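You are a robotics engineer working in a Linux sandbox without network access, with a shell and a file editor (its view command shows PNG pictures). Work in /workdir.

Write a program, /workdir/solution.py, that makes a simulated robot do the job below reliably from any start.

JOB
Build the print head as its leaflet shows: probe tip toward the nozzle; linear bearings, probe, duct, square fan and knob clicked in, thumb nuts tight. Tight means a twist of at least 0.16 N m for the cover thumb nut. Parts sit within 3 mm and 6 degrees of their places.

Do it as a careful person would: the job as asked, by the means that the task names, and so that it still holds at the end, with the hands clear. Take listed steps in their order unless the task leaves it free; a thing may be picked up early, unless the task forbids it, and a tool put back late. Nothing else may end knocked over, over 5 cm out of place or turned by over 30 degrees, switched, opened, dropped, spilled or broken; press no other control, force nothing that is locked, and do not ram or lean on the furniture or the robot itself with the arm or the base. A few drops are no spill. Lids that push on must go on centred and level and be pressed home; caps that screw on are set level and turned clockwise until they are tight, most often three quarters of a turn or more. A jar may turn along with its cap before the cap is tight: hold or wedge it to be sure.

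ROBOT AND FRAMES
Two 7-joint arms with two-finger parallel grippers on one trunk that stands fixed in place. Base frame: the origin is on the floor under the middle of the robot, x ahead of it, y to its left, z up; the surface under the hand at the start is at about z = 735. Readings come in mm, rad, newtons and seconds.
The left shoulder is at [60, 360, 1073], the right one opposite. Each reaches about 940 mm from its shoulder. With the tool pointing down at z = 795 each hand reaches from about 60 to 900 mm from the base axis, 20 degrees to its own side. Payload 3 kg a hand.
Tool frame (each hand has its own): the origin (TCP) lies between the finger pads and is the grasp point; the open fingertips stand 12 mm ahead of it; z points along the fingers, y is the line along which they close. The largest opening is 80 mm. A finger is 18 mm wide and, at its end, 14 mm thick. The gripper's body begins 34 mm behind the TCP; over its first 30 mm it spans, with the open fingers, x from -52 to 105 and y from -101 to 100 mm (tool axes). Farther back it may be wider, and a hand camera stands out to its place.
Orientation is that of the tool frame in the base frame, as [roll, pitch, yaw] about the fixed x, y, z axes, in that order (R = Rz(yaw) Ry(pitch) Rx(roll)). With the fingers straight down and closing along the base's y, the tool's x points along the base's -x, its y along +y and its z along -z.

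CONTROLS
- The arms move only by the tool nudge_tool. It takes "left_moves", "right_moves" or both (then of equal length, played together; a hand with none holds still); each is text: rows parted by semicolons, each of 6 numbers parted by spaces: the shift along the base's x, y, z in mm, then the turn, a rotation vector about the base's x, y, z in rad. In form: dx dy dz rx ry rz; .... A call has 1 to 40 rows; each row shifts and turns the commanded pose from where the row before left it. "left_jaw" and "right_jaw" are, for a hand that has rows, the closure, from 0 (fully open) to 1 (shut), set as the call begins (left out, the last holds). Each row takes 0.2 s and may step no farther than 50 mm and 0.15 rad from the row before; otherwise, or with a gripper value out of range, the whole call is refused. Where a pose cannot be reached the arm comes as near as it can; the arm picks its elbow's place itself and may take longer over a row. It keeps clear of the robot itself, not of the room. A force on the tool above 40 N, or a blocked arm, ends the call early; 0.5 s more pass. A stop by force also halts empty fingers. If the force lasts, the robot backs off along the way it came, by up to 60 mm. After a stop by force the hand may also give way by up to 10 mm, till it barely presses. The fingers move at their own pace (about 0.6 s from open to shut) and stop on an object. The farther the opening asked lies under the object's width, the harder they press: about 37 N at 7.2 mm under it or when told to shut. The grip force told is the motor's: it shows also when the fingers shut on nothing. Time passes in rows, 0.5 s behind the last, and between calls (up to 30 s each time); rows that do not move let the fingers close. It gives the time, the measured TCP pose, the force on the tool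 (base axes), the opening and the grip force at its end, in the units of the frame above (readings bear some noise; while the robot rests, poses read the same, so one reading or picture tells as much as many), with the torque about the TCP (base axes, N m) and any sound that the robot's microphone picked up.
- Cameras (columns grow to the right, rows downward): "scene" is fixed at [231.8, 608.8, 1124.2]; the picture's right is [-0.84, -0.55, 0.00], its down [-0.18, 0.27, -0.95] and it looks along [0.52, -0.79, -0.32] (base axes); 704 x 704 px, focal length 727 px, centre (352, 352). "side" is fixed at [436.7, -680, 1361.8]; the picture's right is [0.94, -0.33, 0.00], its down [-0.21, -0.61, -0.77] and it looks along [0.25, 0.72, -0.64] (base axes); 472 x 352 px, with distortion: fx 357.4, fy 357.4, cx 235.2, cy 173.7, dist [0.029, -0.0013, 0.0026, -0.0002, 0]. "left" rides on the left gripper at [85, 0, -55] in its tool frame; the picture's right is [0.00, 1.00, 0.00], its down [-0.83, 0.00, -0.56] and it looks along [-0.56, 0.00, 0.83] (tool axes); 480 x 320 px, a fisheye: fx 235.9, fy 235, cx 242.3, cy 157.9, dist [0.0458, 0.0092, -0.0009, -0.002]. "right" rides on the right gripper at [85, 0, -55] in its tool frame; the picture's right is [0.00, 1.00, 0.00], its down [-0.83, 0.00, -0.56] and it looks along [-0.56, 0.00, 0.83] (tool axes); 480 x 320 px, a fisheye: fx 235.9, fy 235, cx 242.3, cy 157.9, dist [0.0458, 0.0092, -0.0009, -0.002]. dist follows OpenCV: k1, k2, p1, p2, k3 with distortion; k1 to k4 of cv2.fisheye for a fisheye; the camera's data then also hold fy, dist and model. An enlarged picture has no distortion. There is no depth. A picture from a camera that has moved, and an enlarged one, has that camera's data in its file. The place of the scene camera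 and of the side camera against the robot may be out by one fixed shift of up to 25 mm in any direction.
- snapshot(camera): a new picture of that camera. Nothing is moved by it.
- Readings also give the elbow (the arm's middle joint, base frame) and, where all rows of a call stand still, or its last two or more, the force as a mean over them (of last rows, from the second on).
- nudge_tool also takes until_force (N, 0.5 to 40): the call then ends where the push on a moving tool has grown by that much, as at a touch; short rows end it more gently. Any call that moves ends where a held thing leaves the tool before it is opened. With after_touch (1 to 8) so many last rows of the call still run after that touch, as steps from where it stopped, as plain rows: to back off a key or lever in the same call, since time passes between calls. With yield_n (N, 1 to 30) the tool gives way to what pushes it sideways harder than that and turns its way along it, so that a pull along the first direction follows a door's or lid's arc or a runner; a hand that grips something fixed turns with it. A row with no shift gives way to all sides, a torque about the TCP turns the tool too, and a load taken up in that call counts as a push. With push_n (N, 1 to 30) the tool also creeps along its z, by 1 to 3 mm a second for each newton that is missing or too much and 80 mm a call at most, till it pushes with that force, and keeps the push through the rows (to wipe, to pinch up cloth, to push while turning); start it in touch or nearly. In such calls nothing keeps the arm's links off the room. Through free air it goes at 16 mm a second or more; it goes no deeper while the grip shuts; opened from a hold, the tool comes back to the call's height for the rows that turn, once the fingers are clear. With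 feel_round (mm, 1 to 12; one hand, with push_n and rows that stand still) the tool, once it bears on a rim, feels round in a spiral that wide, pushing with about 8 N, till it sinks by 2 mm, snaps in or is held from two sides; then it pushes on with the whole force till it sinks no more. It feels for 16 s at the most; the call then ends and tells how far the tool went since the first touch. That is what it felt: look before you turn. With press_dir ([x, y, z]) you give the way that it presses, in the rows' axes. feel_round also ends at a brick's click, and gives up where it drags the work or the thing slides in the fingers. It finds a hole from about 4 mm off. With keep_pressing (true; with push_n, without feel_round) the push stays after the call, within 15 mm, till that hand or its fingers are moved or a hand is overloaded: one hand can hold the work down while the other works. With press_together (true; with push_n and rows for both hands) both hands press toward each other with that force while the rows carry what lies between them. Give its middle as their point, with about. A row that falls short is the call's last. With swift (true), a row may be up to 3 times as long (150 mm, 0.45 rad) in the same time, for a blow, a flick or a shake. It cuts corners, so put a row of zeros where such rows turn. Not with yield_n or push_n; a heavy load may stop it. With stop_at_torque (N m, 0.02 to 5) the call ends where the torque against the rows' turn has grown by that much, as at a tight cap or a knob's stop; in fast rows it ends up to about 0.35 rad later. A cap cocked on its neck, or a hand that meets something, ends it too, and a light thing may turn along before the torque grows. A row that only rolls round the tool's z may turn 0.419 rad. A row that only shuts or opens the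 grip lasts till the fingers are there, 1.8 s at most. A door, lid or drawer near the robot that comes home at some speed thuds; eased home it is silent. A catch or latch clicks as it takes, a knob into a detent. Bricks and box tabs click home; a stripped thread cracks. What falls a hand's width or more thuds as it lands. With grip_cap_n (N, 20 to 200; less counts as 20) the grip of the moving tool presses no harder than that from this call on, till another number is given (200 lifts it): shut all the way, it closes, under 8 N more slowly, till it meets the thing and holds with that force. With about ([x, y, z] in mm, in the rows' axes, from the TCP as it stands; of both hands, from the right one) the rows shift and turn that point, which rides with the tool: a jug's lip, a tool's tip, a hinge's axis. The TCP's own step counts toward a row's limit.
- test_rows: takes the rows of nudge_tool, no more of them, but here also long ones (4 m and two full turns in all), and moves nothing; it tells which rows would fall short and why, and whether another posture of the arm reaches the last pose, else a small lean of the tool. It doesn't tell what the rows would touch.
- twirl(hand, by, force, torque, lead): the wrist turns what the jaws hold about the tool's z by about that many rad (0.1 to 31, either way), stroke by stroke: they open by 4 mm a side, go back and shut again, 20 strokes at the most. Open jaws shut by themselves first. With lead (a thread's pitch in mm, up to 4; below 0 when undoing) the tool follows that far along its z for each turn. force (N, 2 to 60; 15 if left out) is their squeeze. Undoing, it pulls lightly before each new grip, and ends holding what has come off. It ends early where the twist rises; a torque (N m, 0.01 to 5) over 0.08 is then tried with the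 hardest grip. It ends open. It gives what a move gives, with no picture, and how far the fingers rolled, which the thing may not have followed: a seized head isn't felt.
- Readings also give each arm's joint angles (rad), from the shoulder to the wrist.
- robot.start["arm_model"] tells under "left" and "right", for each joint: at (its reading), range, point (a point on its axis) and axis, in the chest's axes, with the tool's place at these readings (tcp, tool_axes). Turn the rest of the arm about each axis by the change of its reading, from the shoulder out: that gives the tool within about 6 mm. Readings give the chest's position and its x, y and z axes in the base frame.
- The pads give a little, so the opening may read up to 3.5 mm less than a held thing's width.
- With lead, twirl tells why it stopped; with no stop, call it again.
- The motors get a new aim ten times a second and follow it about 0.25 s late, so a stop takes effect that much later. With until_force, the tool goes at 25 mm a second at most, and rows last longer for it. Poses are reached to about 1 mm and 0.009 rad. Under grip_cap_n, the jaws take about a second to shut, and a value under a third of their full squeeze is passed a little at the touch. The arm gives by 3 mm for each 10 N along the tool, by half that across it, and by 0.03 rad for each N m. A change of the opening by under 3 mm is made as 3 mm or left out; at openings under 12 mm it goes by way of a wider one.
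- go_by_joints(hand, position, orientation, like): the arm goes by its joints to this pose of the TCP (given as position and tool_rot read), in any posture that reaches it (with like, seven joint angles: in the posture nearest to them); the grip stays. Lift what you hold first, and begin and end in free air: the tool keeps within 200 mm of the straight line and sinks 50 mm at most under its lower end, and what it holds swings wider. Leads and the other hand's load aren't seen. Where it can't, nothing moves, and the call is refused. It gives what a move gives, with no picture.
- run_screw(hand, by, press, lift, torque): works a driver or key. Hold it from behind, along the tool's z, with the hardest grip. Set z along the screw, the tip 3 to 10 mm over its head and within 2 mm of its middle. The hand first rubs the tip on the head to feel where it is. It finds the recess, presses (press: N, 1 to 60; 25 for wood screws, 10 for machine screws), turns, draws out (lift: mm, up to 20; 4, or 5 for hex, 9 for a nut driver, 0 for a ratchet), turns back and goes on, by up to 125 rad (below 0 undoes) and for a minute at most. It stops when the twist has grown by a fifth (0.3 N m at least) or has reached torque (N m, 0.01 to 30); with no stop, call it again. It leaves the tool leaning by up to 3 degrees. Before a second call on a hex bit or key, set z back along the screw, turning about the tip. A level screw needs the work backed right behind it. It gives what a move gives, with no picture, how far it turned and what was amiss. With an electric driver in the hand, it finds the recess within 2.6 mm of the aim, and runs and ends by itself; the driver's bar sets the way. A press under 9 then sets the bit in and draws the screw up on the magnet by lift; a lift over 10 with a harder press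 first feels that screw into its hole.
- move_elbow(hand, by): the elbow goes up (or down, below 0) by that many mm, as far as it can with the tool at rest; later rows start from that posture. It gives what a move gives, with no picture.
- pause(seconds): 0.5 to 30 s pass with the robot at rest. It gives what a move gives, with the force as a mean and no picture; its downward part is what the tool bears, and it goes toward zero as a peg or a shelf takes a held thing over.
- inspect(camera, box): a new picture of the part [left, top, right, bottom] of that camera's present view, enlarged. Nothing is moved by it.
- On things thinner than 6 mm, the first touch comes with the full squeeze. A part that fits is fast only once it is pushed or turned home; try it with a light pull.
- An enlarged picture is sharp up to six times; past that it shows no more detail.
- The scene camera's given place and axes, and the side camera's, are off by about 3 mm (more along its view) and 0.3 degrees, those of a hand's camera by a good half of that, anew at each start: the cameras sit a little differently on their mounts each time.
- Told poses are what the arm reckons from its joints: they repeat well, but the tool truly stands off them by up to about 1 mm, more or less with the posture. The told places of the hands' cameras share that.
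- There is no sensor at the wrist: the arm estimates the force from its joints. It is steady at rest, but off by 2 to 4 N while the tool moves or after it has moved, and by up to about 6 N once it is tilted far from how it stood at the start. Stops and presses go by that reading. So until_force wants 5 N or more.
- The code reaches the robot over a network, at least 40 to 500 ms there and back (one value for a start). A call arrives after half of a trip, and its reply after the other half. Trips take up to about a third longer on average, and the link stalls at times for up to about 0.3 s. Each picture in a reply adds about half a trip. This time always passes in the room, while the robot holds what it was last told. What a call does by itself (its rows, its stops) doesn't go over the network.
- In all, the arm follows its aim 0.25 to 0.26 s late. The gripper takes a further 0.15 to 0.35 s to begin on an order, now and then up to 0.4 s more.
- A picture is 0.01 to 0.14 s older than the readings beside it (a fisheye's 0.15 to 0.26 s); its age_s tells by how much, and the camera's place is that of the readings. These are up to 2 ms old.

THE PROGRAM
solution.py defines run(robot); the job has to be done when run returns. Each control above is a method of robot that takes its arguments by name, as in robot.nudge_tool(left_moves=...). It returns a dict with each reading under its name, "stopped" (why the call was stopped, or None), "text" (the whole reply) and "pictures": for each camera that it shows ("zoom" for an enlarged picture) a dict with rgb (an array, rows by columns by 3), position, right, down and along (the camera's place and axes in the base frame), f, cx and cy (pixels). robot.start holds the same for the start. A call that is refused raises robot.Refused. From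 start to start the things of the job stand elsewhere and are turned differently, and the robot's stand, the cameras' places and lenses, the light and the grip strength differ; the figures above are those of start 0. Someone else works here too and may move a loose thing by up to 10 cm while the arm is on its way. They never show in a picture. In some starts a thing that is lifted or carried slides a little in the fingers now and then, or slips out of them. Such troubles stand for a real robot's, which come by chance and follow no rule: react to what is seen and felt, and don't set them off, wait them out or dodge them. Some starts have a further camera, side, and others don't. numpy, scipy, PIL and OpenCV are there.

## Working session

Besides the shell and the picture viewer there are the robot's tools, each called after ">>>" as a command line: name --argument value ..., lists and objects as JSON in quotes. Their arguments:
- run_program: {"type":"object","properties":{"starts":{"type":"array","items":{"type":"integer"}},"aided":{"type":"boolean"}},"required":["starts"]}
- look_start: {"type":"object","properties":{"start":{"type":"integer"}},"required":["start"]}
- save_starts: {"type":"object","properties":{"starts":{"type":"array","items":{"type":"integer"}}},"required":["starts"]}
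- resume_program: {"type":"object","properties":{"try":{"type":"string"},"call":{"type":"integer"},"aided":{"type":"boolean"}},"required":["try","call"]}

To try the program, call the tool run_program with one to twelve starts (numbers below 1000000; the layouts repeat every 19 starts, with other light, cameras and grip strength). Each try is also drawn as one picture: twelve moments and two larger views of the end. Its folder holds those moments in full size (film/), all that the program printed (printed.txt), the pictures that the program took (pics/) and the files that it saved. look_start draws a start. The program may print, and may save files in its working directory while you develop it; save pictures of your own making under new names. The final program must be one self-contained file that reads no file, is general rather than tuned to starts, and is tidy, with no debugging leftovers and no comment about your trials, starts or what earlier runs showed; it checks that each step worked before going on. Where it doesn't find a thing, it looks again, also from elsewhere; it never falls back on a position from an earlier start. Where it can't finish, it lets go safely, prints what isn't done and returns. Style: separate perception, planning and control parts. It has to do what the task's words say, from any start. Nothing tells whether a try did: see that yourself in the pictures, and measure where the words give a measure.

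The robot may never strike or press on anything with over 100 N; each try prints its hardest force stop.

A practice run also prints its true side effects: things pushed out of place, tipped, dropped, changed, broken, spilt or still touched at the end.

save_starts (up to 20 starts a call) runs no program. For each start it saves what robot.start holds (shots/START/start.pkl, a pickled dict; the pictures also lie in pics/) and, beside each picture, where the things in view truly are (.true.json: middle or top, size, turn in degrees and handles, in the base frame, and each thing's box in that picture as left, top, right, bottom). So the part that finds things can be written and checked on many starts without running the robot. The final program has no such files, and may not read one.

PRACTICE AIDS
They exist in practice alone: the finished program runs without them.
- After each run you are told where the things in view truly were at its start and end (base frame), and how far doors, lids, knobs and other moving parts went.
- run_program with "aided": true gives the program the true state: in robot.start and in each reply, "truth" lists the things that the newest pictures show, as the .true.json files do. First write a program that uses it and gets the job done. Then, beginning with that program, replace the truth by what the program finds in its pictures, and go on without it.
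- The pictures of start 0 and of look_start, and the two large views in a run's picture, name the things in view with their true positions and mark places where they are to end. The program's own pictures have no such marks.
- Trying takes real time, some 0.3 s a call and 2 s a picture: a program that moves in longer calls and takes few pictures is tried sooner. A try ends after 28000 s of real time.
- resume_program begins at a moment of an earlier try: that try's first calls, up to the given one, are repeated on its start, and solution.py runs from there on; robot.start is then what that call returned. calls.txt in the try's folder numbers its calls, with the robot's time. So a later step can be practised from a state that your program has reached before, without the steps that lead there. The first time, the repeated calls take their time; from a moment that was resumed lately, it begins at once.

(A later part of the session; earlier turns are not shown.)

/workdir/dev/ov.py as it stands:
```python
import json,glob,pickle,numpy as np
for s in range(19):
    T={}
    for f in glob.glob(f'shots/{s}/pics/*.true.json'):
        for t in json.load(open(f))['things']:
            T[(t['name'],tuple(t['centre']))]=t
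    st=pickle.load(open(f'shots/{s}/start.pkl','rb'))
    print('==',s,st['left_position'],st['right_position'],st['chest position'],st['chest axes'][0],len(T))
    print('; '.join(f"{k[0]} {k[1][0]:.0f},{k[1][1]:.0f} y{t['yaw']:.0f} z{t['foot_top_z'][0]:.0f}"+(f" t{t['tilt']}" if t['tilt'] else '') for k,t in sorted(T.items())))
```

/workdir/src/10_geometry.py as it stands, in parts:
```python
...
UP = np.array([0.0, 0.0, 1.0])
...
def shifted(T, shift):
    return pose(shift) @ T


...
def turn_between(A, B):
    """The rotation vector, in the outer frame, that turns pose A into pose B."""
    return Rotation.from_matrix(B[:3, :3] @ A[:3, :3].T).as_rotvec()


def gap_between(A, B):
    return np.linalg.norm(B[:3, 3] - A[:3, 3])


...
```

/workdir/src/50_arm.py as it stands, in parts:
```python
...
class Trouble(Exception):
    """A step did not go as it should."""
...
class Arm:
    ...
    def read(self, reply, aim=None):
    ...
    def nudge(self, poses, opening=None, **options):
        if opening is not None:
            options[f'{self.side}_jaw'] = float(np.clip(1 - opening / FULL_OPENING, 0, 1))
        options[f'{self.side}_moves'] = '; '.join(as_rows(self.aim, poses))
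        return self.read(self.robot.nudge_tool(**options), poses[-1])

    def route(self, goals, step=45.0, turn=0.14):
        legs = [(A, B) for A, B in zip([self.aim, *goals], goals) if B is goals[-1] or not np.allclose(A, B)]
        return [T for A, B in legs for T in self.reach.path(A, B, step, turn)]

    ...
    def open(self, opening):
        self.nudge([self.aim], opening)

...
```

```bash
cd /workdir && cat src/40_reach.py src/42_plan.py src/50_arm.py dev/x_log.py dev/x_try1.py dev/build.sh dev/common.py
```

```text
# =====================================================================================
# Planning
# =====================================================================================

DOWN = np.diag([-1.0, 1.0, -1.0])
WRIST_BACK, WRIST_ASIDE = 207.0, 88.0   # from the TCP to the wrist's centre
WRIST_NEAR, WRIST_FAR = 225.0, 708.0    # how far that centre may be from the shoulder
ROLL_LOW, ROLL_HIGH = -3.55, 1.98       # the last joint's range


def tool_pose(point, heading=0.0, lean=0.0):
    """The tool pointing down. At heading 0 the camera is on the robot's side; a lean above 0 raises the camera."""
    return pose(point, (0, 0, heading)) @ pose(turn=DOWN) @ pose(turn=(0, lean, 0))


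class Reach:
    """What one arm can reach, reckoned with the elbow up."""

    def __init__(self, shoulder):
        self.shoulder = shoulder

    def bearing(self, point):
        return np.arctan2(*(point - self.shoulder)[1::-1])

    def split(self, T):
        """A tool pose's heading, counted the way that the wrist can turn, and its lean as a rotation vector."""
        axis = -T[:3, 2]
        lean = unit(np.cross(UP, axis)) * np.arccos(np.clip(axis[2], -1, 1))
        heading = yaw_of(pose(turn=-lean) @ T @ pose(turn=DOWN))
        middle = self.bearing(T[:3, 3]) + (ROLL_LOW + ROLL_HIGH) / 2
        return middle + wrap(heading - middle), lean

    def margin(self, T):
        """How far a tool pose is within reach, in mm; the roll counts 100 mm a radian."""
        out = T[:3, :3].T @ (T[:3, 3] - WRIST_BACK * T[:3, 2] - self.shoulder)
        distance = np.hypot(np.hypot(out[0], out[1]) - WRIST_ASIDE, out[2])
        roll = wrap(np.arctan2(-out[1], -out[0]) - (ROLL_LOW + ROLL_HIGH) / 2)
        return min(distance - WRIST_NEAR, WRIST_FAR - distance, 100 * ((ROLL_HIGH - ROLL_LOW) / 2 - abs(roll)))

    def path(self, A, B, step=45.0, turn=0.14):
        """Poses from A to B, the last being B."""
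        (heading_a, lean_a), (heading_b, lean_b) = self.split(A), self.split(B)
        swing = 1.05 * np.hypot(heading_b - heading_a, np.linalg.norm(lean_b - lean_a)) + 0.3 * np.linalg.norm(lean_b - lean_a)
        count = int(max(1, np.ceil(gap_between(A, B) / step), np.ceil(swing / turn)))
        return [pose(A[:3, 3] + s * (B - A)[:3, 3], lean_a + s * (lean_b - lean_a))
                @ tool_pose((0, 0, 0), heading_a + s * (heading_b - heading_a)) for s in np.arange(1, count + 1) / count]

    def vantage(self, mount, target, distance, slant=0.3, swing=0.0):
        """A tool pose from which the camera looks at the target.

        As far as the reach allows, it looks `slant` off straight down, from `swing` off the shoulder's side.
        """
        squint = np.arctan2(-mount[0, 2], mount[2, 2])
        options = []
        for more_slant, more_swing, aside in itertools.product(np.arange(-0.6, 0.61, 0.1), np.arange(-1.5, 1.51, 0.3), (0.0, 0.25)):
            T = tool_pose((0, 0, 0), self.bearing(target) + swing + more_swing, squint - aside - slant - more_slant)
            camera = T @ mount @ pose(turn=(aside, 0, 0))
            T = shifted(T, target - apply(camera, (0, 0, distance)))
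            lacking = max(0.0, 20 - self.margin(T)) + max(0.0, TABLE_Z + 100 - T[2, 3])
            options.append((lacking + abs(more_slant) + 0.3 * abs(more_swing) + 0.5 * aside, T))
        return min(options, key=lambda option: option[0])[1]


@lru_cache(maxsize=None)
def outer_points(shape):
    """Points all over a shape's top and sides, for collision checks."""
    points = np.r_[shape.corners, shape.edge_points, shape.face_points[shape.face_normals[:, 2] > -0.5]]
    points = points[np.argsort(-points[:, 2], kind='stable')]
    return points[np.unique(np.round(points / (2, 2, 5)), axis=0, return_index=True)[1]]


def hand_clearance(tool, opening, points, enough=20.0):
    """How far the hand stays from the points, up to `enough`."""
    local = apply(inverse(tool), points)
    gaps = [enough]
    for shape in (hand_shape(round(opening)), HAND_CAMERA):
        near = local[np.all((local > shape.low - enough) & (local < shape.high + enough), axis=1)]
        if len(near):
            gaps.append(shape.clearance(near).min())
    return min(gaps)


@dataclass(frozen=True)
class Hold:
    """A grip, with the side that the camera is on and the hand's lean."""
    grip: Grip
    flipped: bool
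    lean: float

    @cached_property
    def tool(self):
        """The tool's pose in the part's frame."""
        dip = max(12 * np.cos(self.lean) + 6 * abs(np.sin(self.lean)), 9 * np.cos(self.lean) + 9 * abs(np.sin(self.lean)))
        heading = self.grip.closing - np.pi / 2 + np.pi * self.flipped
        return tool_pose((self.grip.x, self.grip.y, self.grip.tips + dip), heading, self.lean)


@dataclass
class Stance:
    """One way to have a hold at one place."""
    twin: np.ndarray    # which of the part's like poses it is for
    cost: float


def holds_of(kind):
    flips = (False,) if kind.turns != 1 and all(grip.x == grip.y == 0 for grip in kind.grips) else (False, True)
    return [Hold(grip, flipped, lean) for grip in kind.grips for flipped in flips for lean in LEANS]


def best_stance(reach, kind, hold, T, obstacles, play, room):
    """The best of the like ways to hold a part at T, or None. The fingers open by `play`; `room` is the clearance wished for."""
    options = []
    for twin in kind.twins:
        tool = T @ twin @ hold.tool
        margin = min(reach.margin(tool), reach.margin(shifted(tool, 60 * UP)))
        if margin > 4:
            clearance = hand_clearance(tool, hold.grip.width + play, obstacles, room)
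            if clearance > 0:
                options.append(Stance(twin, 2 * (1 - clearance / room) ** 2 + np.exp(-margin / 15)))
    return min(options, key=lambda stance: stance.cost, default=None)


@dataclass
class Carry:
    """How one arm takes a part from one place to another."""
    side: str
    hold: Hold
    take: Stance
    put: Stance

    @property
    def cost(self):
        return self.hold.grip.cost + 3 * abs(self.hold.lean) + self.take.cost + self.put.cost


LEANS = (0.0, 0.15, -0.15, 0.3, -0.3, 0.45, -0.45)
TAKE_PLAY, PUT_PLAY = 14.0, 4.0


def plan_carry(reaches, bench, part, seat):
    obstacles = bench.obstacles(but=part)
    target = shifted(bench.target(seat), seat.slide * UP)
    carries = []
    for (side, reach), hold in itertools.product(reaches.items(), holds_of(part.kind)):
        if seat.fixing == 'screws' and hold.lean:
            continue
        put = best_stance(reach, part.kind, hold, target, obstacles, PUT_PLAY, 2.0)
        take = put and best_stance(reach, part.kind, hold, part.pose, obstacles, TAKE_PLAY, 12.0)
        if take:
            carries.append(Carry(side, hold, take, put))
    return min(carries, key=lambda carry: carry.cost, default=None)


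def plan_way(reach, start, goal, obstacles, opening, load=None):
    """Goals that lead up, across and down, as low as the things on the table allow. `load` are points in the tool's frame."""
    for height in np.arange(min(start[2, 3], goal[2, 3]), TABLE_Z + 330, 15):
        goals = [shifted(T, max(0.0, height - T[2, 3]) * UP) for T in (start, goal)]
        if all(passes(T, obstacles, opening, load) for T in reach.path(*goals, 20.0, 0.2)[:-1]):
            return goals + [goal]
    return [shifted(T, max(0.0, TABLE_Z + 200 - T[2, 3]) * UP) for T in (start, goal)] + [goal]


def passes(tool, obstacles, opening, load):
    if load is not None:
        points = apply(tool, load)
        if np.all((obstacles > points.min(0) - 12) & (obstacles < points.max(0) + 12), axis=1).any():
            return False
    return hand_clearance(tool, opening, obstacles[obstacles[:, 2] > tool[2, 3] - 60], 14.0) >= 14


# =====================================================================================
# Control
# =====================================================================================

FULL_OPENING = 80.0


class Trouble(Exception):
    """A step did not go as it should."""


def as_rows(start, poses):
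    steps = [np.r_[(B - A)[:3, 3], turn_between(A, B)] for A, B in zip([start] + poses, poses)]
    return [' '.join(f'{value:.5f}' for value in step) for step in steps]


class Arm:
    """One arm with its gripper and camera.

    `tool` is the measured pose and `aim` the commanded one, round which the measured pose scatters.
    """

    def __init__(self, robot, side):
        self.robot, self.side = robot, side
        start = robot.start
        chest = pose(start['chest position'], np.array(start['chest axes']).T)
        self.reach = Reach(apply(chest, start['arm_model'][side]['point'][0]))
        self.sounds = []
        self.read(start)
        self.lens = View(start['pictures'][side])
        self.mount = inverse(self.tool) @ self.lens.told
        self.mount_error = np.eye(4)
        outward = np.sign(self.reach.shoulder[1])
        self.rest = tool_pose(self.reach.shoulder + (290, 210 * outward, -30), 0.6 * outward - 0.5)

    def read(self, reply, aim=None):
        self.reply = reply
        turn = Rotation.from_euler('xyz', reply[f'{self.side}_tool_rot']).as_matrix()
        self.aim = self.tool = pose(reply[f'{self.side}_position'], turn)
        if aim is not None and gap_between(aim, self.tool) < 2.5 and np.linalg.norm(turn_between(aim, self.tool)) < 0.03:
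            self.aim = blend(aim, self.tool, 0.1)
        self.force = np.array(reply[f'{self.side}_force'], float)
        self.opening = reply[f'{self.side}_grip_width']
        if reply.get('heard'):
            self.sounds.append(reply['heard'])
        return reply

    def nudge(self, poses, opening=None, **options):
        if opening is not None:
            options[f'{self.side}_jaw'] = float(np.clip(1 - opening / FULL_OPENING, 0, 1))
        options[f'{self.side}_moves'] = '; '.join(as_rows(self.aim, poses))
        return self.read(self.robot.nudge_tool(**options), poses[-1])

    def route(self, goals, step=45.0, turn=0.14):
        legs = [(A, B) for A, B in zip([self.aim, *goals], goals) if B is goals[-1] or not np.allclose(A, B)]
        return [T for A, B in legs for T in self.reach.path(A, B, step, turn)]

    def can_go(self, *goals):
        rows = as_rows(self.aim, self.route(goals, 200.0, 0.8))
        try:
            return 'would fall short' not in self.robot.test_rows(**{f'{self.side}_moves': '; '.join(rows[:40])})['text']
        except self.robot.Refused:
            return False

    def go(self, *goals, step=45.0, opening=None):
        """Moves through free air by way of the goals."""
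        poses = self.route(goals, step)
        for first in range(0, len(poses), 40):
            leg = poses[first:first + 40]
            reply = self.nudge(leg, opening)
            if reply['stopped']:
                raise Trouble(f"the {self.side} hand was stopped: {reply['stopped']}")
            if gap_between(self.tool, leg[-1]) > 4 or np.linalg.norm(turn_between(self.tool, leg[-1])) > 0.05:
                raise Trouble(f'the {self.side} hand fell short')

    def settle(self, goal, within=0.3, tries=3):
        """Comes down on the goal, and again till the tool is centred on it."""
        for _ in range(tries):
            self.go(shifted(goal, 7 * UP), goal, step=4.0)
            miss = (self.tool - goal)[:3, 3]
            self.aim = blend(self.aim, self.tool, 0.6)
            if np.hypot(miss[0], miss[1]) < within and np.linalg.norm(turn_between(self.tool, goal)) < 0.007:
                break

    def lower(self, goal, force, step=3.0):
        """Goes down to the goal unless the push grows by `force` first. Tells whether it touched."""
        over = shifted(goal, max(0.0, self.aim[2, 3] - goal[2, 3] - 0.5) * UP)
        step = max(step, gap_between(over, goal) / 36)
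        touched = bool(self.nudge([over] + self.reach.path(over, goal, step), until_force=force)['stopped'])
        if touched:
            self.aim = shifted(goal, (self.tool - goal)[2, 3] * UP)
        return touched

    def rise(self, by, step=15.0):
        self.go(shifted(self.aim, by * UP), step=step)

    def open(self, opening):
        self.nudge([self.aim], opening)

    def look(self, point, radius, blockers=()):
        """An enlarged picture of what lies within `radius` of a point."""
        local = apply(inverse(self.tool @ self.mount), point)
        size = self.lens.size
        half = min(max(radius * self.lens.focal[0] / np.linalg.norm(local), size[0] / 12), size[1] / 2)
        middle = np.clip(self.lens.to_pixels(local), half, size - half)
        box = [int(round(v)) for v in (*(middle - half), *(middle + half))]
        picture = self.robot.inspect(camera=self.side, box=box)['pictures']['zoom']
        return View(picture, self.mount_error, [(hand_shape(round(self.opening)), self.tool), *blockers], self.tool @ self.mount)


import pickle,time,sys,traceback
np.set_printoptions(precision=2,suppress=True,linewidth=200)
LOG=[]
NAMES={'bed probe':'probe','linear bearing':'bearing','air duct':'duct','round blower':'blower','extruder motor':'motor','extruder cover':'cover','cover thumb nut':'thumb nut','feed knob':'knob','head carriage':'carriage'}
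KIND={k.name:k for k in KINDS+(CARRIAGE,)}
def true_pose(e):
    k=KIND[NAMES.get(e['name'],e['name'])]
    return k,level_pose(*e['centre'],np.radians(e['yaw']))@pose(-k.shape.middle)
class Spy:
    def __init__(s,r): s.r=r; s.start=r.start; s.Refused=r.Refused; s.n=0; s.truth=r.start.get('truth'); s.f=open('calls2.txt','w'); s.pic=None
    def __getattr__(s,name):
        def call(**k):
            o=getattr(s.r,name)(**k); s.n+=1
            if o.get('pictures'):
                s.pic=list(o['pictures'].values())[0]; s.pic['n']=s.n; s.truth=o.get('truth')
            side='left' if 'left_moves' in k or k.get('hand')=='left' else 'right'
            if f'{side}_position' in o:
                kk={a:(b.count(';')+1 if 'moves' in a else round(b,3) if isinstance(b,float) else b) for a,b in k.items()}
                extra=[l for l in o['text'].split('\n') if not l.startswith(('left','right','time_s','chest'))]
                print(s.n,'t%.0f'%o['time_s'],name,kk,o[side+'_position'],'F',o[side+'_force'],'M',o[side+'_moment'],'w',o[side+'_grip_width'],o[side+'_gripper_force'],'|',' '.join(extra).replace(': the force on the tool changed by as much as was asked; the commanded pose now lies on the row\'s line, as far along as the tool got','')[:400],file=s.f,flush=True)
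            else: print(s.n,name,k.get('camera'),file=s.f,flush=True)
            return o
        return call
_vinit=View.__init__
def _init(self,picture,*a,**k):
    _vinit(self,picture,*a,**k); self.picture=picture; self.args=(a,k)
View.__init__=_init
def d6(A,B): 
    D=inverse(A)@B; return '%s %s'%(D[:3,3],np.degrees(turn_between(np.eye(4),D)).round(1))
def shot(tag,view,items):
    z=2; im=np.clip(np.asarray(view.picture['rgb'],float)*min(2.5,120/view.table_colour.mean()),0,255).astype(np.uint8)
    im=cv2.resize(im,None,fx=z,fy=z,interpolation=cv2.INTER_CUBIC)
    for i,(sh,T) in enumerate(items):
        for p in ((view.edges_of(sh,T)[1]+0.5)*z-0.5).round().astype(int): im[p[1]-1:p[1]+2,p[0]-1:p[0]+2]=[(255,0,255),(255,255,0)][min(i,1)]
    cv2.imwrite('v%03d_%s.jpg'%(view.picture.get('n',0),tag.replace(' ','_')),im[...,::-1],[cv2.IMWRITE_JPEG_QUALITY,93])
def keep(tag,views,**k):
    def nm(sh): return next((q.name for q in KIND.values() if q.shape is sh),None) or int(round(2*sh.corners[:,1][sh.corners[:,2]>11].__abs__().min()))
    LOG.append(dict(tag=tag,views=[dict(pic=v.picture,err=inverse(v.told)@v.camera,told=v.told,blockers=[(nm(s),T) for s,T in v.blockers],table=v.table_colour) for v in views],**k))
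def take(arm,bench,part,carry):
    kind=part.kind; G=carry.take.twin@carry.hold.tool; grip=carry.hold.grip
    tool=part.pose@G; side=unit(tool[:3,0]*(1,1,0))
    top=part.pose[2,3]+kind.shape.high[2]
    cam=part.middle+180*(np.cos(0.25-min(0,carry.hold.lean))*UP+np.sin(0.25-min(0,carry.hold.lean))*side)
    high=shifted(tool,cam-(tool@arm.mount)[:3,3])
    arm.go(*plan_way(arm.reach,arm.aim,high,bench.obstacles(),80),opening=80)
    v1=arm.look(part.middle,kind.shape.radius+18)
    s=sight(v1,kind,apply(part.pose,cue_of(kind)[0]))
    P=min((s.pose@W for W in kind.twins),key=lambda T:abs(wrap(yaw_of(T)-yaw_of(part.pose))))
    if not kind.turns: P=pose(P[:3,3],part.pose[:3,:3])
    tool=P@G; low=shifted(tool,(top+20-tool[2,3])*UP)
    arm.go(shifted(low,(high[2,3]-low[2,3])*UP*0.7),low,opening=grip.width+TAKE_PLAY); arm.settle(low,1,1)
    v2=arm.look(s.middle,kind.shape.radius+8)
    P2=fit_lying([v1,v2],kind,P,0.6,0.05 if kind.axis else 1.0)
    print(' seen %.2f'%s.score,'2nd',d6(P,P2),'scores %.2f %.2f'%(score(v1,kind.shape,P2),score(v2,kind.shape,P2)))
    shot(kind.name+'_high',v1,[(kind.shape,P2)]); shot(kind.name+'_low',v2,[(kind.shape,P2)])
    tool=P2@G
    touched=arm.lower(tool,8,5)
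    arm.open(0); H=inverse(arm.tool)@P2@carry.take.twin
    print(' touched',touched,'miss',d6(tool,arm.tool),'width',arm.opening,'of',grip.width)
    keep('take',[v1,v2],kind=kind.name,P=P2,tool=arm.tool,width=arm.opening)
    arm.rise(25)
    return H
def put(arm,bench,seat,carry,H,robot):
    kind=seat.kind; sh=kind.shape
    N=inverse(carry.hold.tool); H0=N.copy(); H0[[0,2],3]=(H@inverse(N))[[0,2],3]+N[[0,2],3]
    goal=lambda H,up=0: shifted(bench.target(seat)@carry.put.twin@inverse(H),up*UP)
    up=max(seat.entry+35,78-seat.place[2])
    arm.go(*plan_way(arm.reach,arm.aim,goal(H0,up),bench.obstacles(),arm.opening,apply(H0,sh.corners)))
    def look(r): return arm.look((bench.target(seat)[:3,3]+seat.entry*UP+arm.tool[:3,3])/2,r,bench.mounted()+[(sh,arm.tool@H0)])
    v1=look(75); C=bench.carriage
    C1=refine([v1],CARRIAGE.shape,C,(2,2,1,.002,.002,.02),reaches=(4,3,2,1.4,1,.7)); bench.carriage=C1
    arm.go(goal(H0,seat.entry+5),step=20)
    v2=look(60)
    C2=refine([v1,v2],CARRIAGE.shape,C1,(2,2,1,.002,.002,.02)); bench.carriage=C2
    C3=refine([v2],CARRIAGE.shape,C1,(2,2,1,.002,.002,.02))
    print(' car',d6(C,C1),'|',d6(C1,C2),'|',d6(C2,C3),'%.2f'%score(v2,CARRIAGE.shape,C2))
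    v3=arm.look(apply(arm.tool@H0,sh.middle),sh.radius+6); T=arm.tool
    rz=0.05 if carry.hold.grip.width<6 else 0.01 if kind.turns else 1e-4
    H1=inverse(T)@refine([v3],sh,T@H0,(.3,.7,.3,.01,.03,rz),T)
    H2=inverse(T)@refine([v3],sh,T@H0,(3,1,3,.01,.05,rz),T,reaches=(3,2,1.4,1,.7,.5))
    print(' hand',d6(np.eye(4),H1@inverse(H0)),'| free',d6(np.eye(4),H2@inverse(H0)),'%.2f %.2f'%(score(v3,sh,T@H1),score(v3,sh,T@H2)),'w',arm.opening)
    shot(kind.name+'_car',v2,[(CARRIAGE.shape,C2)]); shot(kind.name+'_hand',v3,[(sh,T@H1)])
    keep('put',[v1,v2,v3],kind=kind.name,C=C2,tool=T,H0=H0,H1=H1)
    arm.sounds=[]; arm.settle(goal(H1,seat.entry+2.5))
    def tell(t): print(' ',t,'at',d6(bench.target(seat)@carry.put.twin,arm.tool@H1),'F',arm.force,bool(arm.reply['stopped']),arm.sounds)
    tell('hover')
    arm.lower(goal(H1,2 if kind is PROBE else seat.slide or -6),12,1.5); tell('down')
    left=(arm.tool@H1-bench.target(seat))[2,3]
    if seat.fixing=='clicks' and left<seat.entry-1.5 and kind is not PROBE and not arm.sounds:
        arm.lower(shifted(arm.tool,-16*UP),30,1); tell('press')
    if seat.fixing=='screws':
        o=arm.read(robot.twirl(hand=arm.side,by=25,force=30,torque=0.22,lead=0.8)); tell('twirl'); print(o['text'][:500])
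    else: arm.open(carry.hold.grip.width+PUT_PLAY)
    if seat.fixing=='clicks' and not arm.sounds:
        top=15 if kind is DUCT else sh.high[2]; arm.rise(top+8); arm.open(0)
        S=bench.target(seat); ob=np.r_[bench.obstacles(),apply(S,outer_points(sh))]; ob=ob[ob[:,2]>S[2,3]+top+1]
        c=[tool_pose(S[:3,3]+(top+12)*UP,h) for h in np.arange(0,6.28,0.1)]
        P=max(c,key=lambda T:hand_clearance(T,0,ob,4)+min(0,arm.reach.margin(T)-5)-abs(arm.reach.split(T)[0]-arm.reach.split(arm.aim)[0]))
        arm.go(*plan_way(arm.reach,arm.aim,shifted(P,8*UP),ob,0)); arm.lower(shifted(P,-12*UP),30,1); print('  pressed',(arm.tool-P)[:3,3],arm.sounds)
    arm.rise(40+seat.entry); arm.open(80)
    S=bench.target(seat)
    v=arm.look(S[:3,3],70,bench.mounted()+[(sh,S)])
    bench.carriage=C4=refine([v],CARRIAGE.shape,C2,(2,2,.3,.001,.001,.02)); S=bench.target(seat)
    v.blockers=v.blockers[:-1]+[(CARRIAGE.shape,C4)]
    S2=refine([v],sh,S,(.4,.4,2,.02,.02,.02 if kind.turns else 1e-4),reaches=(3,2,1.4,1,.7,.5))
    print(' after: car',d6(C2,C4),'part',d6(S,S2),'%.2f'%score(v,sh,S2)); shot(kind.name+'_after',v,[(sh,S2)])
    keep('after',[v],kind=kind.name,C=C4,S=S,S2=S2)
    if robot.truth:
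        tr=[true_pose(e) for e in robot.truth if e['name'] in NAMES or e['name'] in KIND]; Ct=[T for k,T in tr if k is CARRIAGE]
        ps=[T for k,T in tr if k is kind]
        if Ct and ps: print(' truth',d6(Ct[0]@seat.pose,min(ps,key=lambda T:gap_between(T,S))))
    Q=inverse(C4)@S2; bench.seated[seat]=pose((*Q[:2,3],seat.place[2]))
def run(robot):
    robot=Spy(robot); t0=time.time()
    arms={s:Arm(robot,s) for s in ('left','right')}
    tr=[true_pose(e) for e in robot.start['truth']]
    for _,T in tr: T[2,3]=735
    bench=Bench(tr[0][1]); bench.loose=[Sighting(k,T) for k,T in tr[1:]]
    arms['right'].go(arms['right'].rest)
    try:
        for a in arms.values():
            vs=[]; c=bench.carriage[:3,3]+15*UP
            for slant,swing in ((0.1,0),(0.65,1.0),(0.7,-0.5),(0.5,-2.0)):
                a.go(a.reach.vantage(a.mount,c,270,slant,swing)); vs.append(a.look(c,105))
            pv=a.look(a.tool[:3,3],58); pv.blockers=[]; a.mount_error,bench.carriage=calibrate(vs,bench.carriage,pv,a.tool,a.opening); a.go(a.rest); print('cal',d6(np.eye(4),a.mount_error),bench.carriage[:3,3],a.opening)
        last=None
        for seat in SEATS:
            part=next(p for p in bench.loose if p.kind is seat.kind)
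            carry=plan_carry({s:a.reach for s,a in arms.items()},bench,part,seat); arm=arms[carry.side]
            print('==',seat.kind.name,carry.side,carry.hold.flipped,carry.hold.lean,'call',robot.n)
            if last and last is not arm: last.go(*plan_way(last.reach,last.aim,last.rest,bench.obstacles(),80))
            last=arm
            try:
                H=take(arm,bench,part,carry); bench.loose.remove(part); put(arm,bench,seat,carry,H,robot)
            except Trouble as e:
                print('TROUBLE',e); break
    except Exception: traceback.print_exc(file=sys.stdout)
    pickle.dump(LOG,open('log.pkl','wb')); print('real',time.time()-t0)
#!/bin/bash
# usage: build.sh [extra dev files...]   (no args = clean final program)
cd /workdir; cat src/*.py "$@" > solution.py; python3 -m py_compile solution.py && cat src/*.py > dev/lib.py
import os; os.environ['OMP_NUM_THREADS']='1'; os.environ['OPENBLAS_NUM_THREADS']='1'
import sys,glob,pickle,time
sys.path.insert(0,'/workdir/dev')
from lib import *
cv2.setNumThreads(1)
np.set_printoptions(precision=2,suppress=True,linewidth=200)
def surveys():
    fs=glob.glob('/workdir/runs/00[789]_start*/survey.pkl')
    return dict(sorted((int(f.split('start')[1].split('/')[0])%19,f) for f in fs))
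def load(n): return pickle.load(open(surveys()[n],'rb'))
NAMES={'bed probe':'probe','linear bearing':'bearing','air duct':'duct','round blower':'blower','extruder motor':'motor','extruder cover':'cover','cover thumb nut':'thumb nut','feed knob':'knob'}
KIND={k.name:k for k in KINDS}; KIND['head carriage']=CARRIAGE; SHAPES={n:k.shape for n,k in KIND.items()}
def true_pose(e):
    n=NAMES.get(e['name'],e['name']); sh=SHAPES[n]
    T=level_pose(*e['centre'],np.radians(e['yaw']))@pose(-sh.middle)
    return n,T
def draw(view,items,scale=1,img=None,gain=None):
    im=np.clip(view.image*(gain or min(3,120/view.table_colour.mean())),0,255).astype(np.uint8) if img is None else img
    im=cv2.resize(im,None,fx=scale,fy=scale,interpolation=cv2.INTER_CUBIC)
    for sh,T,*c in items:
        _,px,_=view.edges_of(sh,T)
        for p in ((px+0.5)*scale-0.5).round().astype(int): im[p[1],p[0]]=c[0] if c else (255,0,255)
    return im
def grid(ims,cols,out):
    h=max(i.shape[0] for i in ims); w=max(i.shape[1] for i in ims); rows=-(-len(ims)//cols)
    G=np.zeros((rows*h,cols*w,3),np.uint8)
    for k,i in enumerate(ims): G[k//cols*h:k//cols*h+i.shape[0],k%cols*w:k%cols*w+i.shape[1]]=i
    cv2.imwrite(out,G[...,::-1])
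def label(im,t,y=14):
    im=np.ascontiguousarray(im); cv2.putText(im,t,(3,y),0,0.45,(0,0,0),3); cv2.putText(im,t,(3,y),0,0.45,(255,255,0),1); return im
KIND['carriage']=CARRIAGE
def logged(run): return pickle.load(open(glob.glob('/workdir/runs/%s*/log.pkl'%run)[0],'rb'))
def mkview(d,err=None):
    v=View(d['pic'],d['err'] if err is None else err,[(KIND[n].shape if isinstance(n,str) else hand_shape(n),T) for n,T in d['blockers']],d.get('told')); return v
def d6(A,B):
    D=inverse(A)@B; return '%s %s'%(D[:3,3],np.degrees(turn_between(np.eye(4),D)).round(1))
def bold(view,items,z=2):
    im=draw(view,[],z)
    for i,(sh,T) in enumerate(items):
        for p in ((view.edges_of(sh,T)[1]+0.5)*z-0.5).round().astype(int): im[p[1]:p[1]+2,p[0]:p[0]+2]=[(255,0,255),(255,255,0)][min(i,1)]
    return im
```

View /workdir/pics/leaf.png

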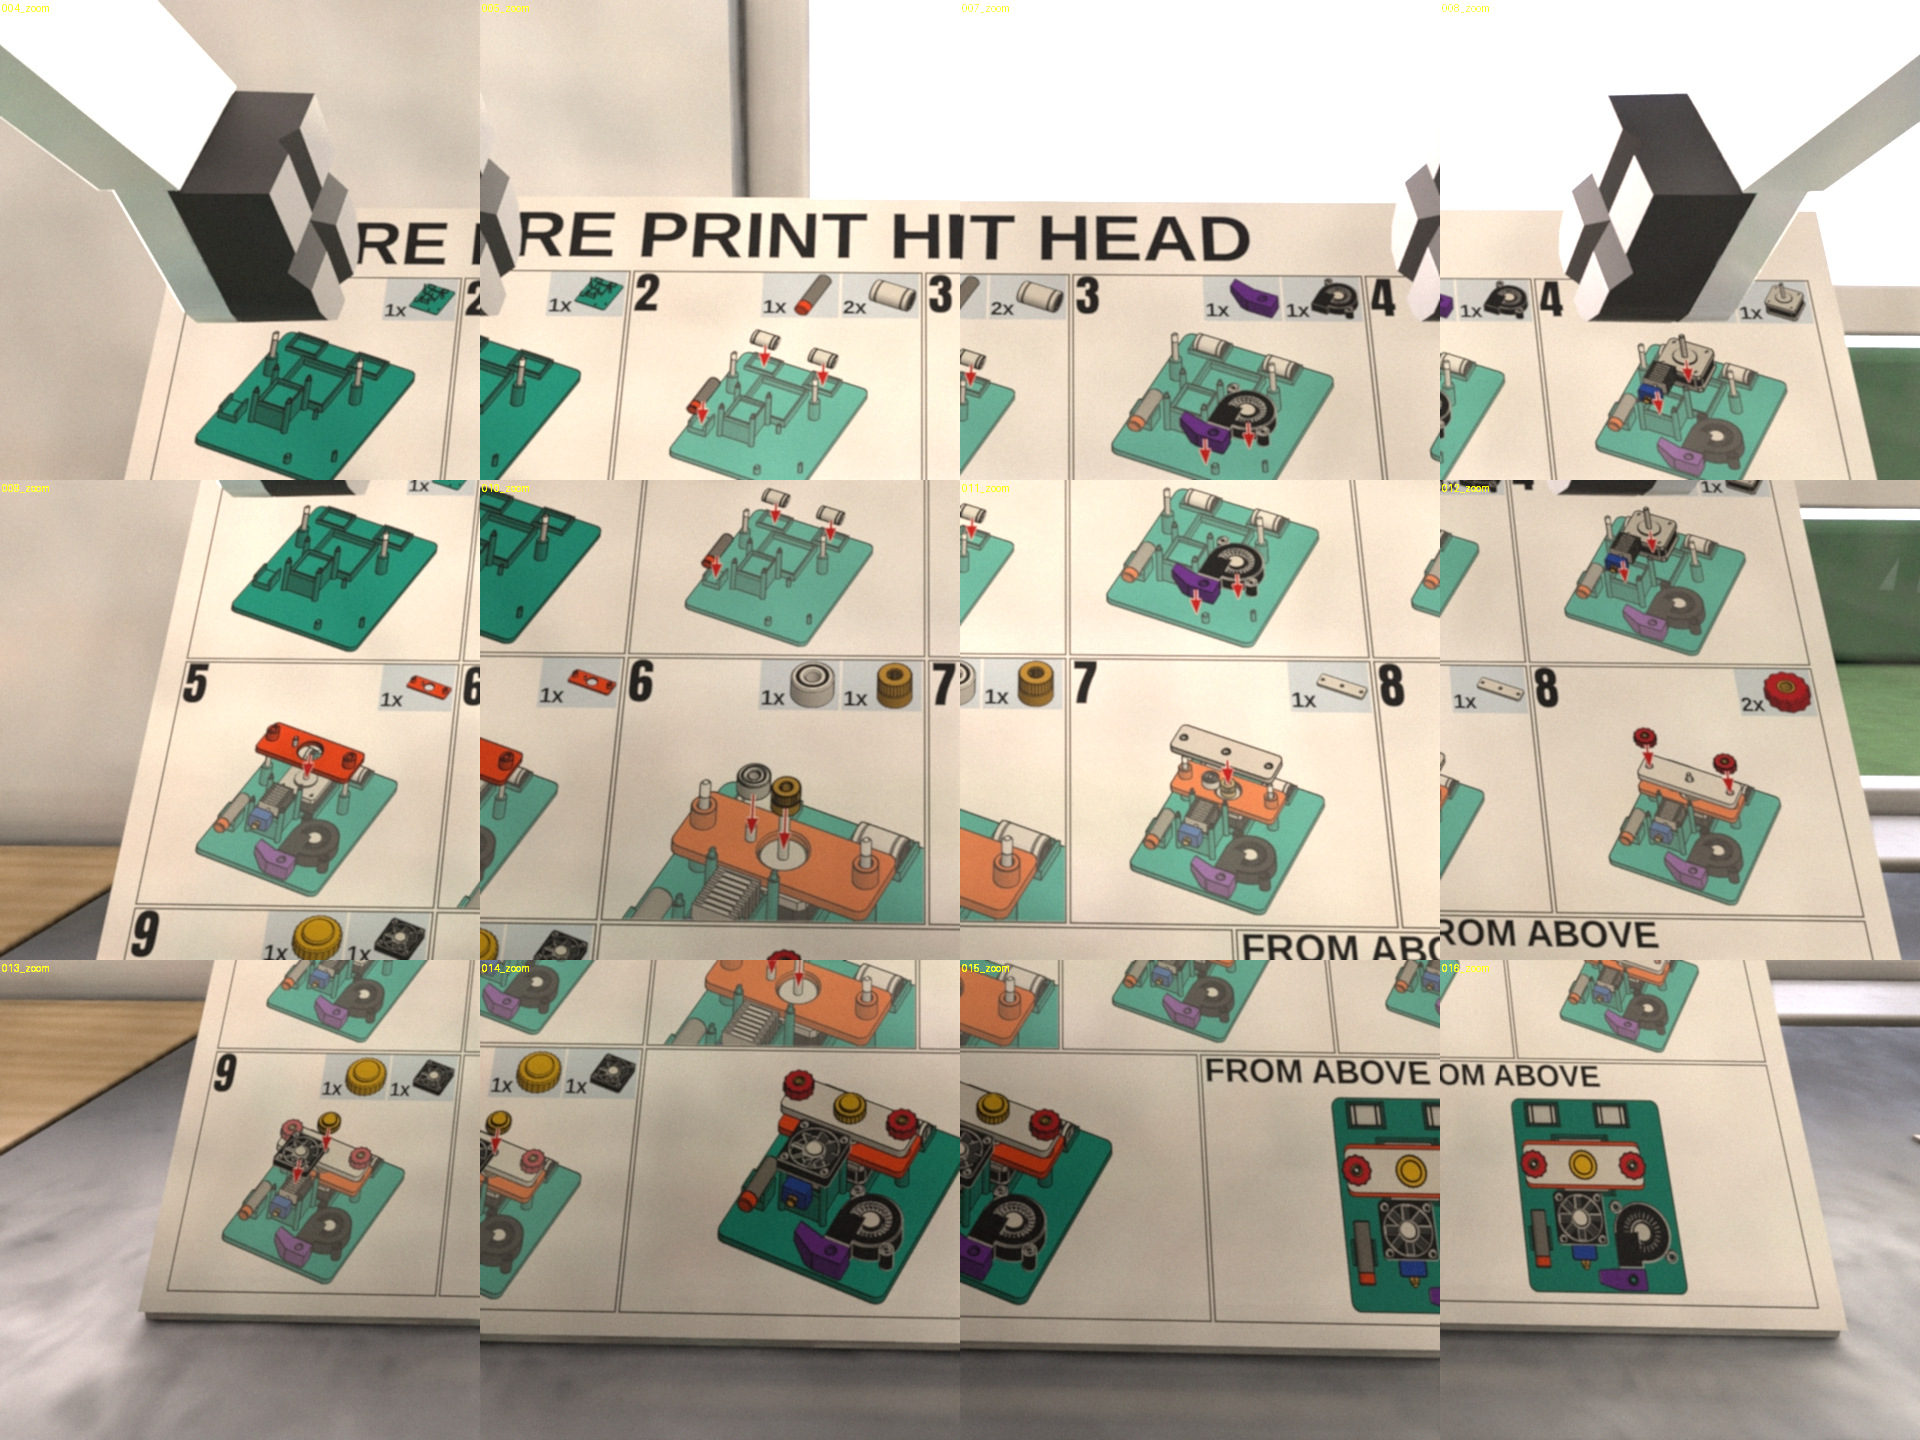

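```bash
cd /workdir && ls runs/012_start14 && cat runs/012_start14/printed.txt | cut -c1-250 && tail -n 3 runs/012_start14/calls.txt | cut -c1-400
```

```text
calls.txt
calls2.txt
film
film.png
log.pkl
pics
printed.txt
solution.py
v023_probe_high.jpg
v026_probe_low.jpg
v033_probe_car.jpg
v034_probe_hand.jpg
cal [-0.33  0.53 -3.88] [-0.3 -0.1  0.2] [552.49  -2.4  735.25] 80.0
cal [-0.72 -0.02  3.48] [-0.1  0.  -0.2] [553.4   -1.09 734.7 ] 80.0
== probe right False 0.0 call 21
 seen 0.88 2nd [ 0.05 -0.01 -0.11] [ 0.  0. -0.] scores 0.89 0.79
 touched False miss [-0.33 -0.51  0.09] [-0.1 -0.2  0.2] width 11.2 of 12
 car [0.49 0.52 0.38] [-0.   0.   0.2] | [-0.08 -0.47  0.05] [-0.2 -0.1 -0.1] | [-0.01 -0.39 -0.19] [ 0.1  0.  -0.1] 0.82
 hand [ 0.86 -0.07 -0.03] [-0.   0.1  0.7] | free [ 1.1  -0.13 -0.15] [-0.2  0.7  0.8] 0.79 0.78 w 11.2
  hover at [-0.2   0.25 10.33] [0.3 0.2 0.3] F [-1.8  0.1 -0.3] False []
  down at [0.1 0.1 2.6] [-0.  -0.1 -0.1] F [-2.2 -1.1  1.1] False []
  pressed [ 1.15  1.01 -0.15] ['snap']
TROUBLE the right hand fell short
real 62.15787625312805
42 68.3 s nudge_tool
43 73.0 s nudge_tool
44 74.4 s nudge_tool
```

```bash
cd /workdir && python3 - <<'E'
import re
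s=open('src/50_arm.py').read()
s=s.replace("""        if touched:
            self.aim = shifted(goal, (self.tool - goal)[2, 3] * UP)
        return touched""","""        self.aim = shifted(goal, (self.tool - goal)[2, 3] * UP) if touched else goal
        return touched""")
s=s.replace("""            reply = self.nudge(leg, opening)
            if reply['stopped']:
                raise Trouble(f"the {self.side} hand was stopped: {reply['stopped']}")
            if gap_between(self.tool, leg[-1]) > 4 or np.linalg.norm(turn_between(self.tool, leg[-1])) > 0.05:
                raise Trouble(f'the {self.side} hand fell short')
""","""            if not self.nudge(leg, opening)['stopped'] and not self.is_at(leg[-1]) and gap_between(self.tool, leg[-1]) < 20:
                self.nudge(self.route([leg[-1]], step))
            if self.reply['stopped']:
                raise Trouble(f"the {self.side} hand was stopped: {self.reply['stopped']}")
            if not self.is_at(leg[-1]):
                raise Trouble(f'the {self.side} hand fell short')

    def is_at(self, goal):
        return gap_between(self.tool, goal) < 2.5 and np.linalg.norm(turn_between(self.tool, goal)) < 0.03
""")
s=s.replace("""        if aim is not None and gap_between(aim, self.tool) < 2.5 and np.linalg.norm(turn_between(aim, self.tool)) < 0.03:""","""        if aim is not None and self.is_at(aim):""")
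open('src/50_arm.py','w').write(s)
E
dev/build.sh dev/x_log.py dev/x_try1.py; python3 dev/ov.py 2>/dev/null | cut -c1-150 | head -22
```

```text
== 0 [472.6, 221.4, 1081.7] [472.3, -233.5, 1057.4] [0.0, 0.1, 1073.1] [1.0, 0.0004, 0.0] 16
air duct 623,-67 y-85 z735; bed probe 614,-318 y33 z735; cover thumb nut 647,243 y88 z735; cover thumb nut 651,-151 y43 z735; drive gear 651,78 y97 z7
== 1 [551.8, 237.3, 1016.8] [488.3, -176.1, 1053.8] [-0.1, 0.0, 1073.0] [1.0, 0.0004, 0.0] 16
air duct 624,-124 y-65 z735; bed probe 570,-300 y-56 z735; cover thumb nut 436,-54 y-180 z735; cover thumb nut 528,-123 y-118 z735; drive gear 675,-88
== 2 [406.0, 59.0, 1070.2] [517.1, -342.6, 996.6] [0.1, -0.0, 1073.1] [1.0, 0.0004, 0.0] 16
air duct 544,-256 y-65 z735; bed probe 630,-282 y-83 z735; cover thumb nut 430,-48 y96 z735; cover thumb nut 568,10 y116 z735; drive gear 416,71 y-76 
== 3 [589.9, 254.8, 1007.0] [569.3, -295.3, 1049.3] [0.0, 0.0, 1072.8] [1.0, 0.0004, 0.0] 16
air duct 488,-207 y-70 z735; bed probe 511,-343 y-164 z735; cover thumb nut 369,-69 y-125 z735; cover thumb nut 391,206 y53 z735; drive gear 461,212 y
== 4 [579.6, 193.8, 1009.0] [579.2, -221.4, 995.1] [-0.2, -0.1, 1073.1] [1.0, 0.0, 0.0] 16
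air duct 444,-146 y-62 z735; bed probe 341,-84 y-109 z735; cover thumb nut 603,77 y120 z735; cover thumb nut 607,188 y125 z735; drive gear 561,123 y17
== 5 [509.0, 170.1, 1032.9] [553.6, -214.0, 1061.2] [0.0, -0.1, 1072.9] [1.0, 0.0004, 0.0] 16
air duct 501,-114 y-70 z735; bed probe 507,-196 y-177 z735; cover thumb nut 388,160 y94 z735; cover thumb nut 395,36 y-117 z735; drive gear 367,-10 y6
== 6 [467.0, 233.2, 1046.7] [566.9, -291.7, 985.8] [-0.0, -0.1, 1072.9] [1.0, 0.0, 0.0] 16
air duct 460,-72 y-89 z735; bed probe 675,-294 y-29 z735; cover thumb nut 455,192 y-27 z735; cover thumb nut 589,296 y49 z735; drive gear 387,139 y-90
== 7 [510.0, 80.7, 987.3] [466.0, -378.3, 1011.4] [-0.2, -0.0, 1073.0] [1.0, 0.0, 0.0] 16
air duct 334,-147 y-111 z735; bed probe 304,-56 y1 z735; cover thumb nut 346,105 y-29 z735; cover thumb nut 601,-53 y171 z735; drive gear 654,-25 y-12
== 8 [597.6, 187.3, 1029.3] [584.5, -280.9, 1018.3] [-0.2, 0.1, 1072.9] [1.0, 0.0004, 0.0] 16
air duct 476,-186 y-88 z735; bed probe 285,-154 y125 z735; cover thumb nut 382,-79 y166 z735; cover thumb nut 448,268 y119 z735; drive gear 377,263 y9
== 9 [621.2, 16.2, 992.2] [423.1, -340.7, 1003.1] [-0.0, -0.2, 1072.9] [1.0, 0.0004, 0.0] 16
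air duct 431,-178 y-101 z735; bed probe 497,-256 y70 z735; cover thumb nut 380,74 y-1 z735; cover thumb nut 460,-339 y-127 z735; drive gear 477,113 y-
== 10 [553.1, 71.5, 976.6] [523.6, -431.8, 1073.2] [-0.1, 0.2, 1073.0] [1.0, 0.0004, 0.0] 16
air duct 470,-238 y-82 z735; bed probe 356,-197 y-54 z735; cover thumb nut 378,139 y141 z735; cover thumb nut 451,162 y138 z735; drive gear 387,-77 y-
```

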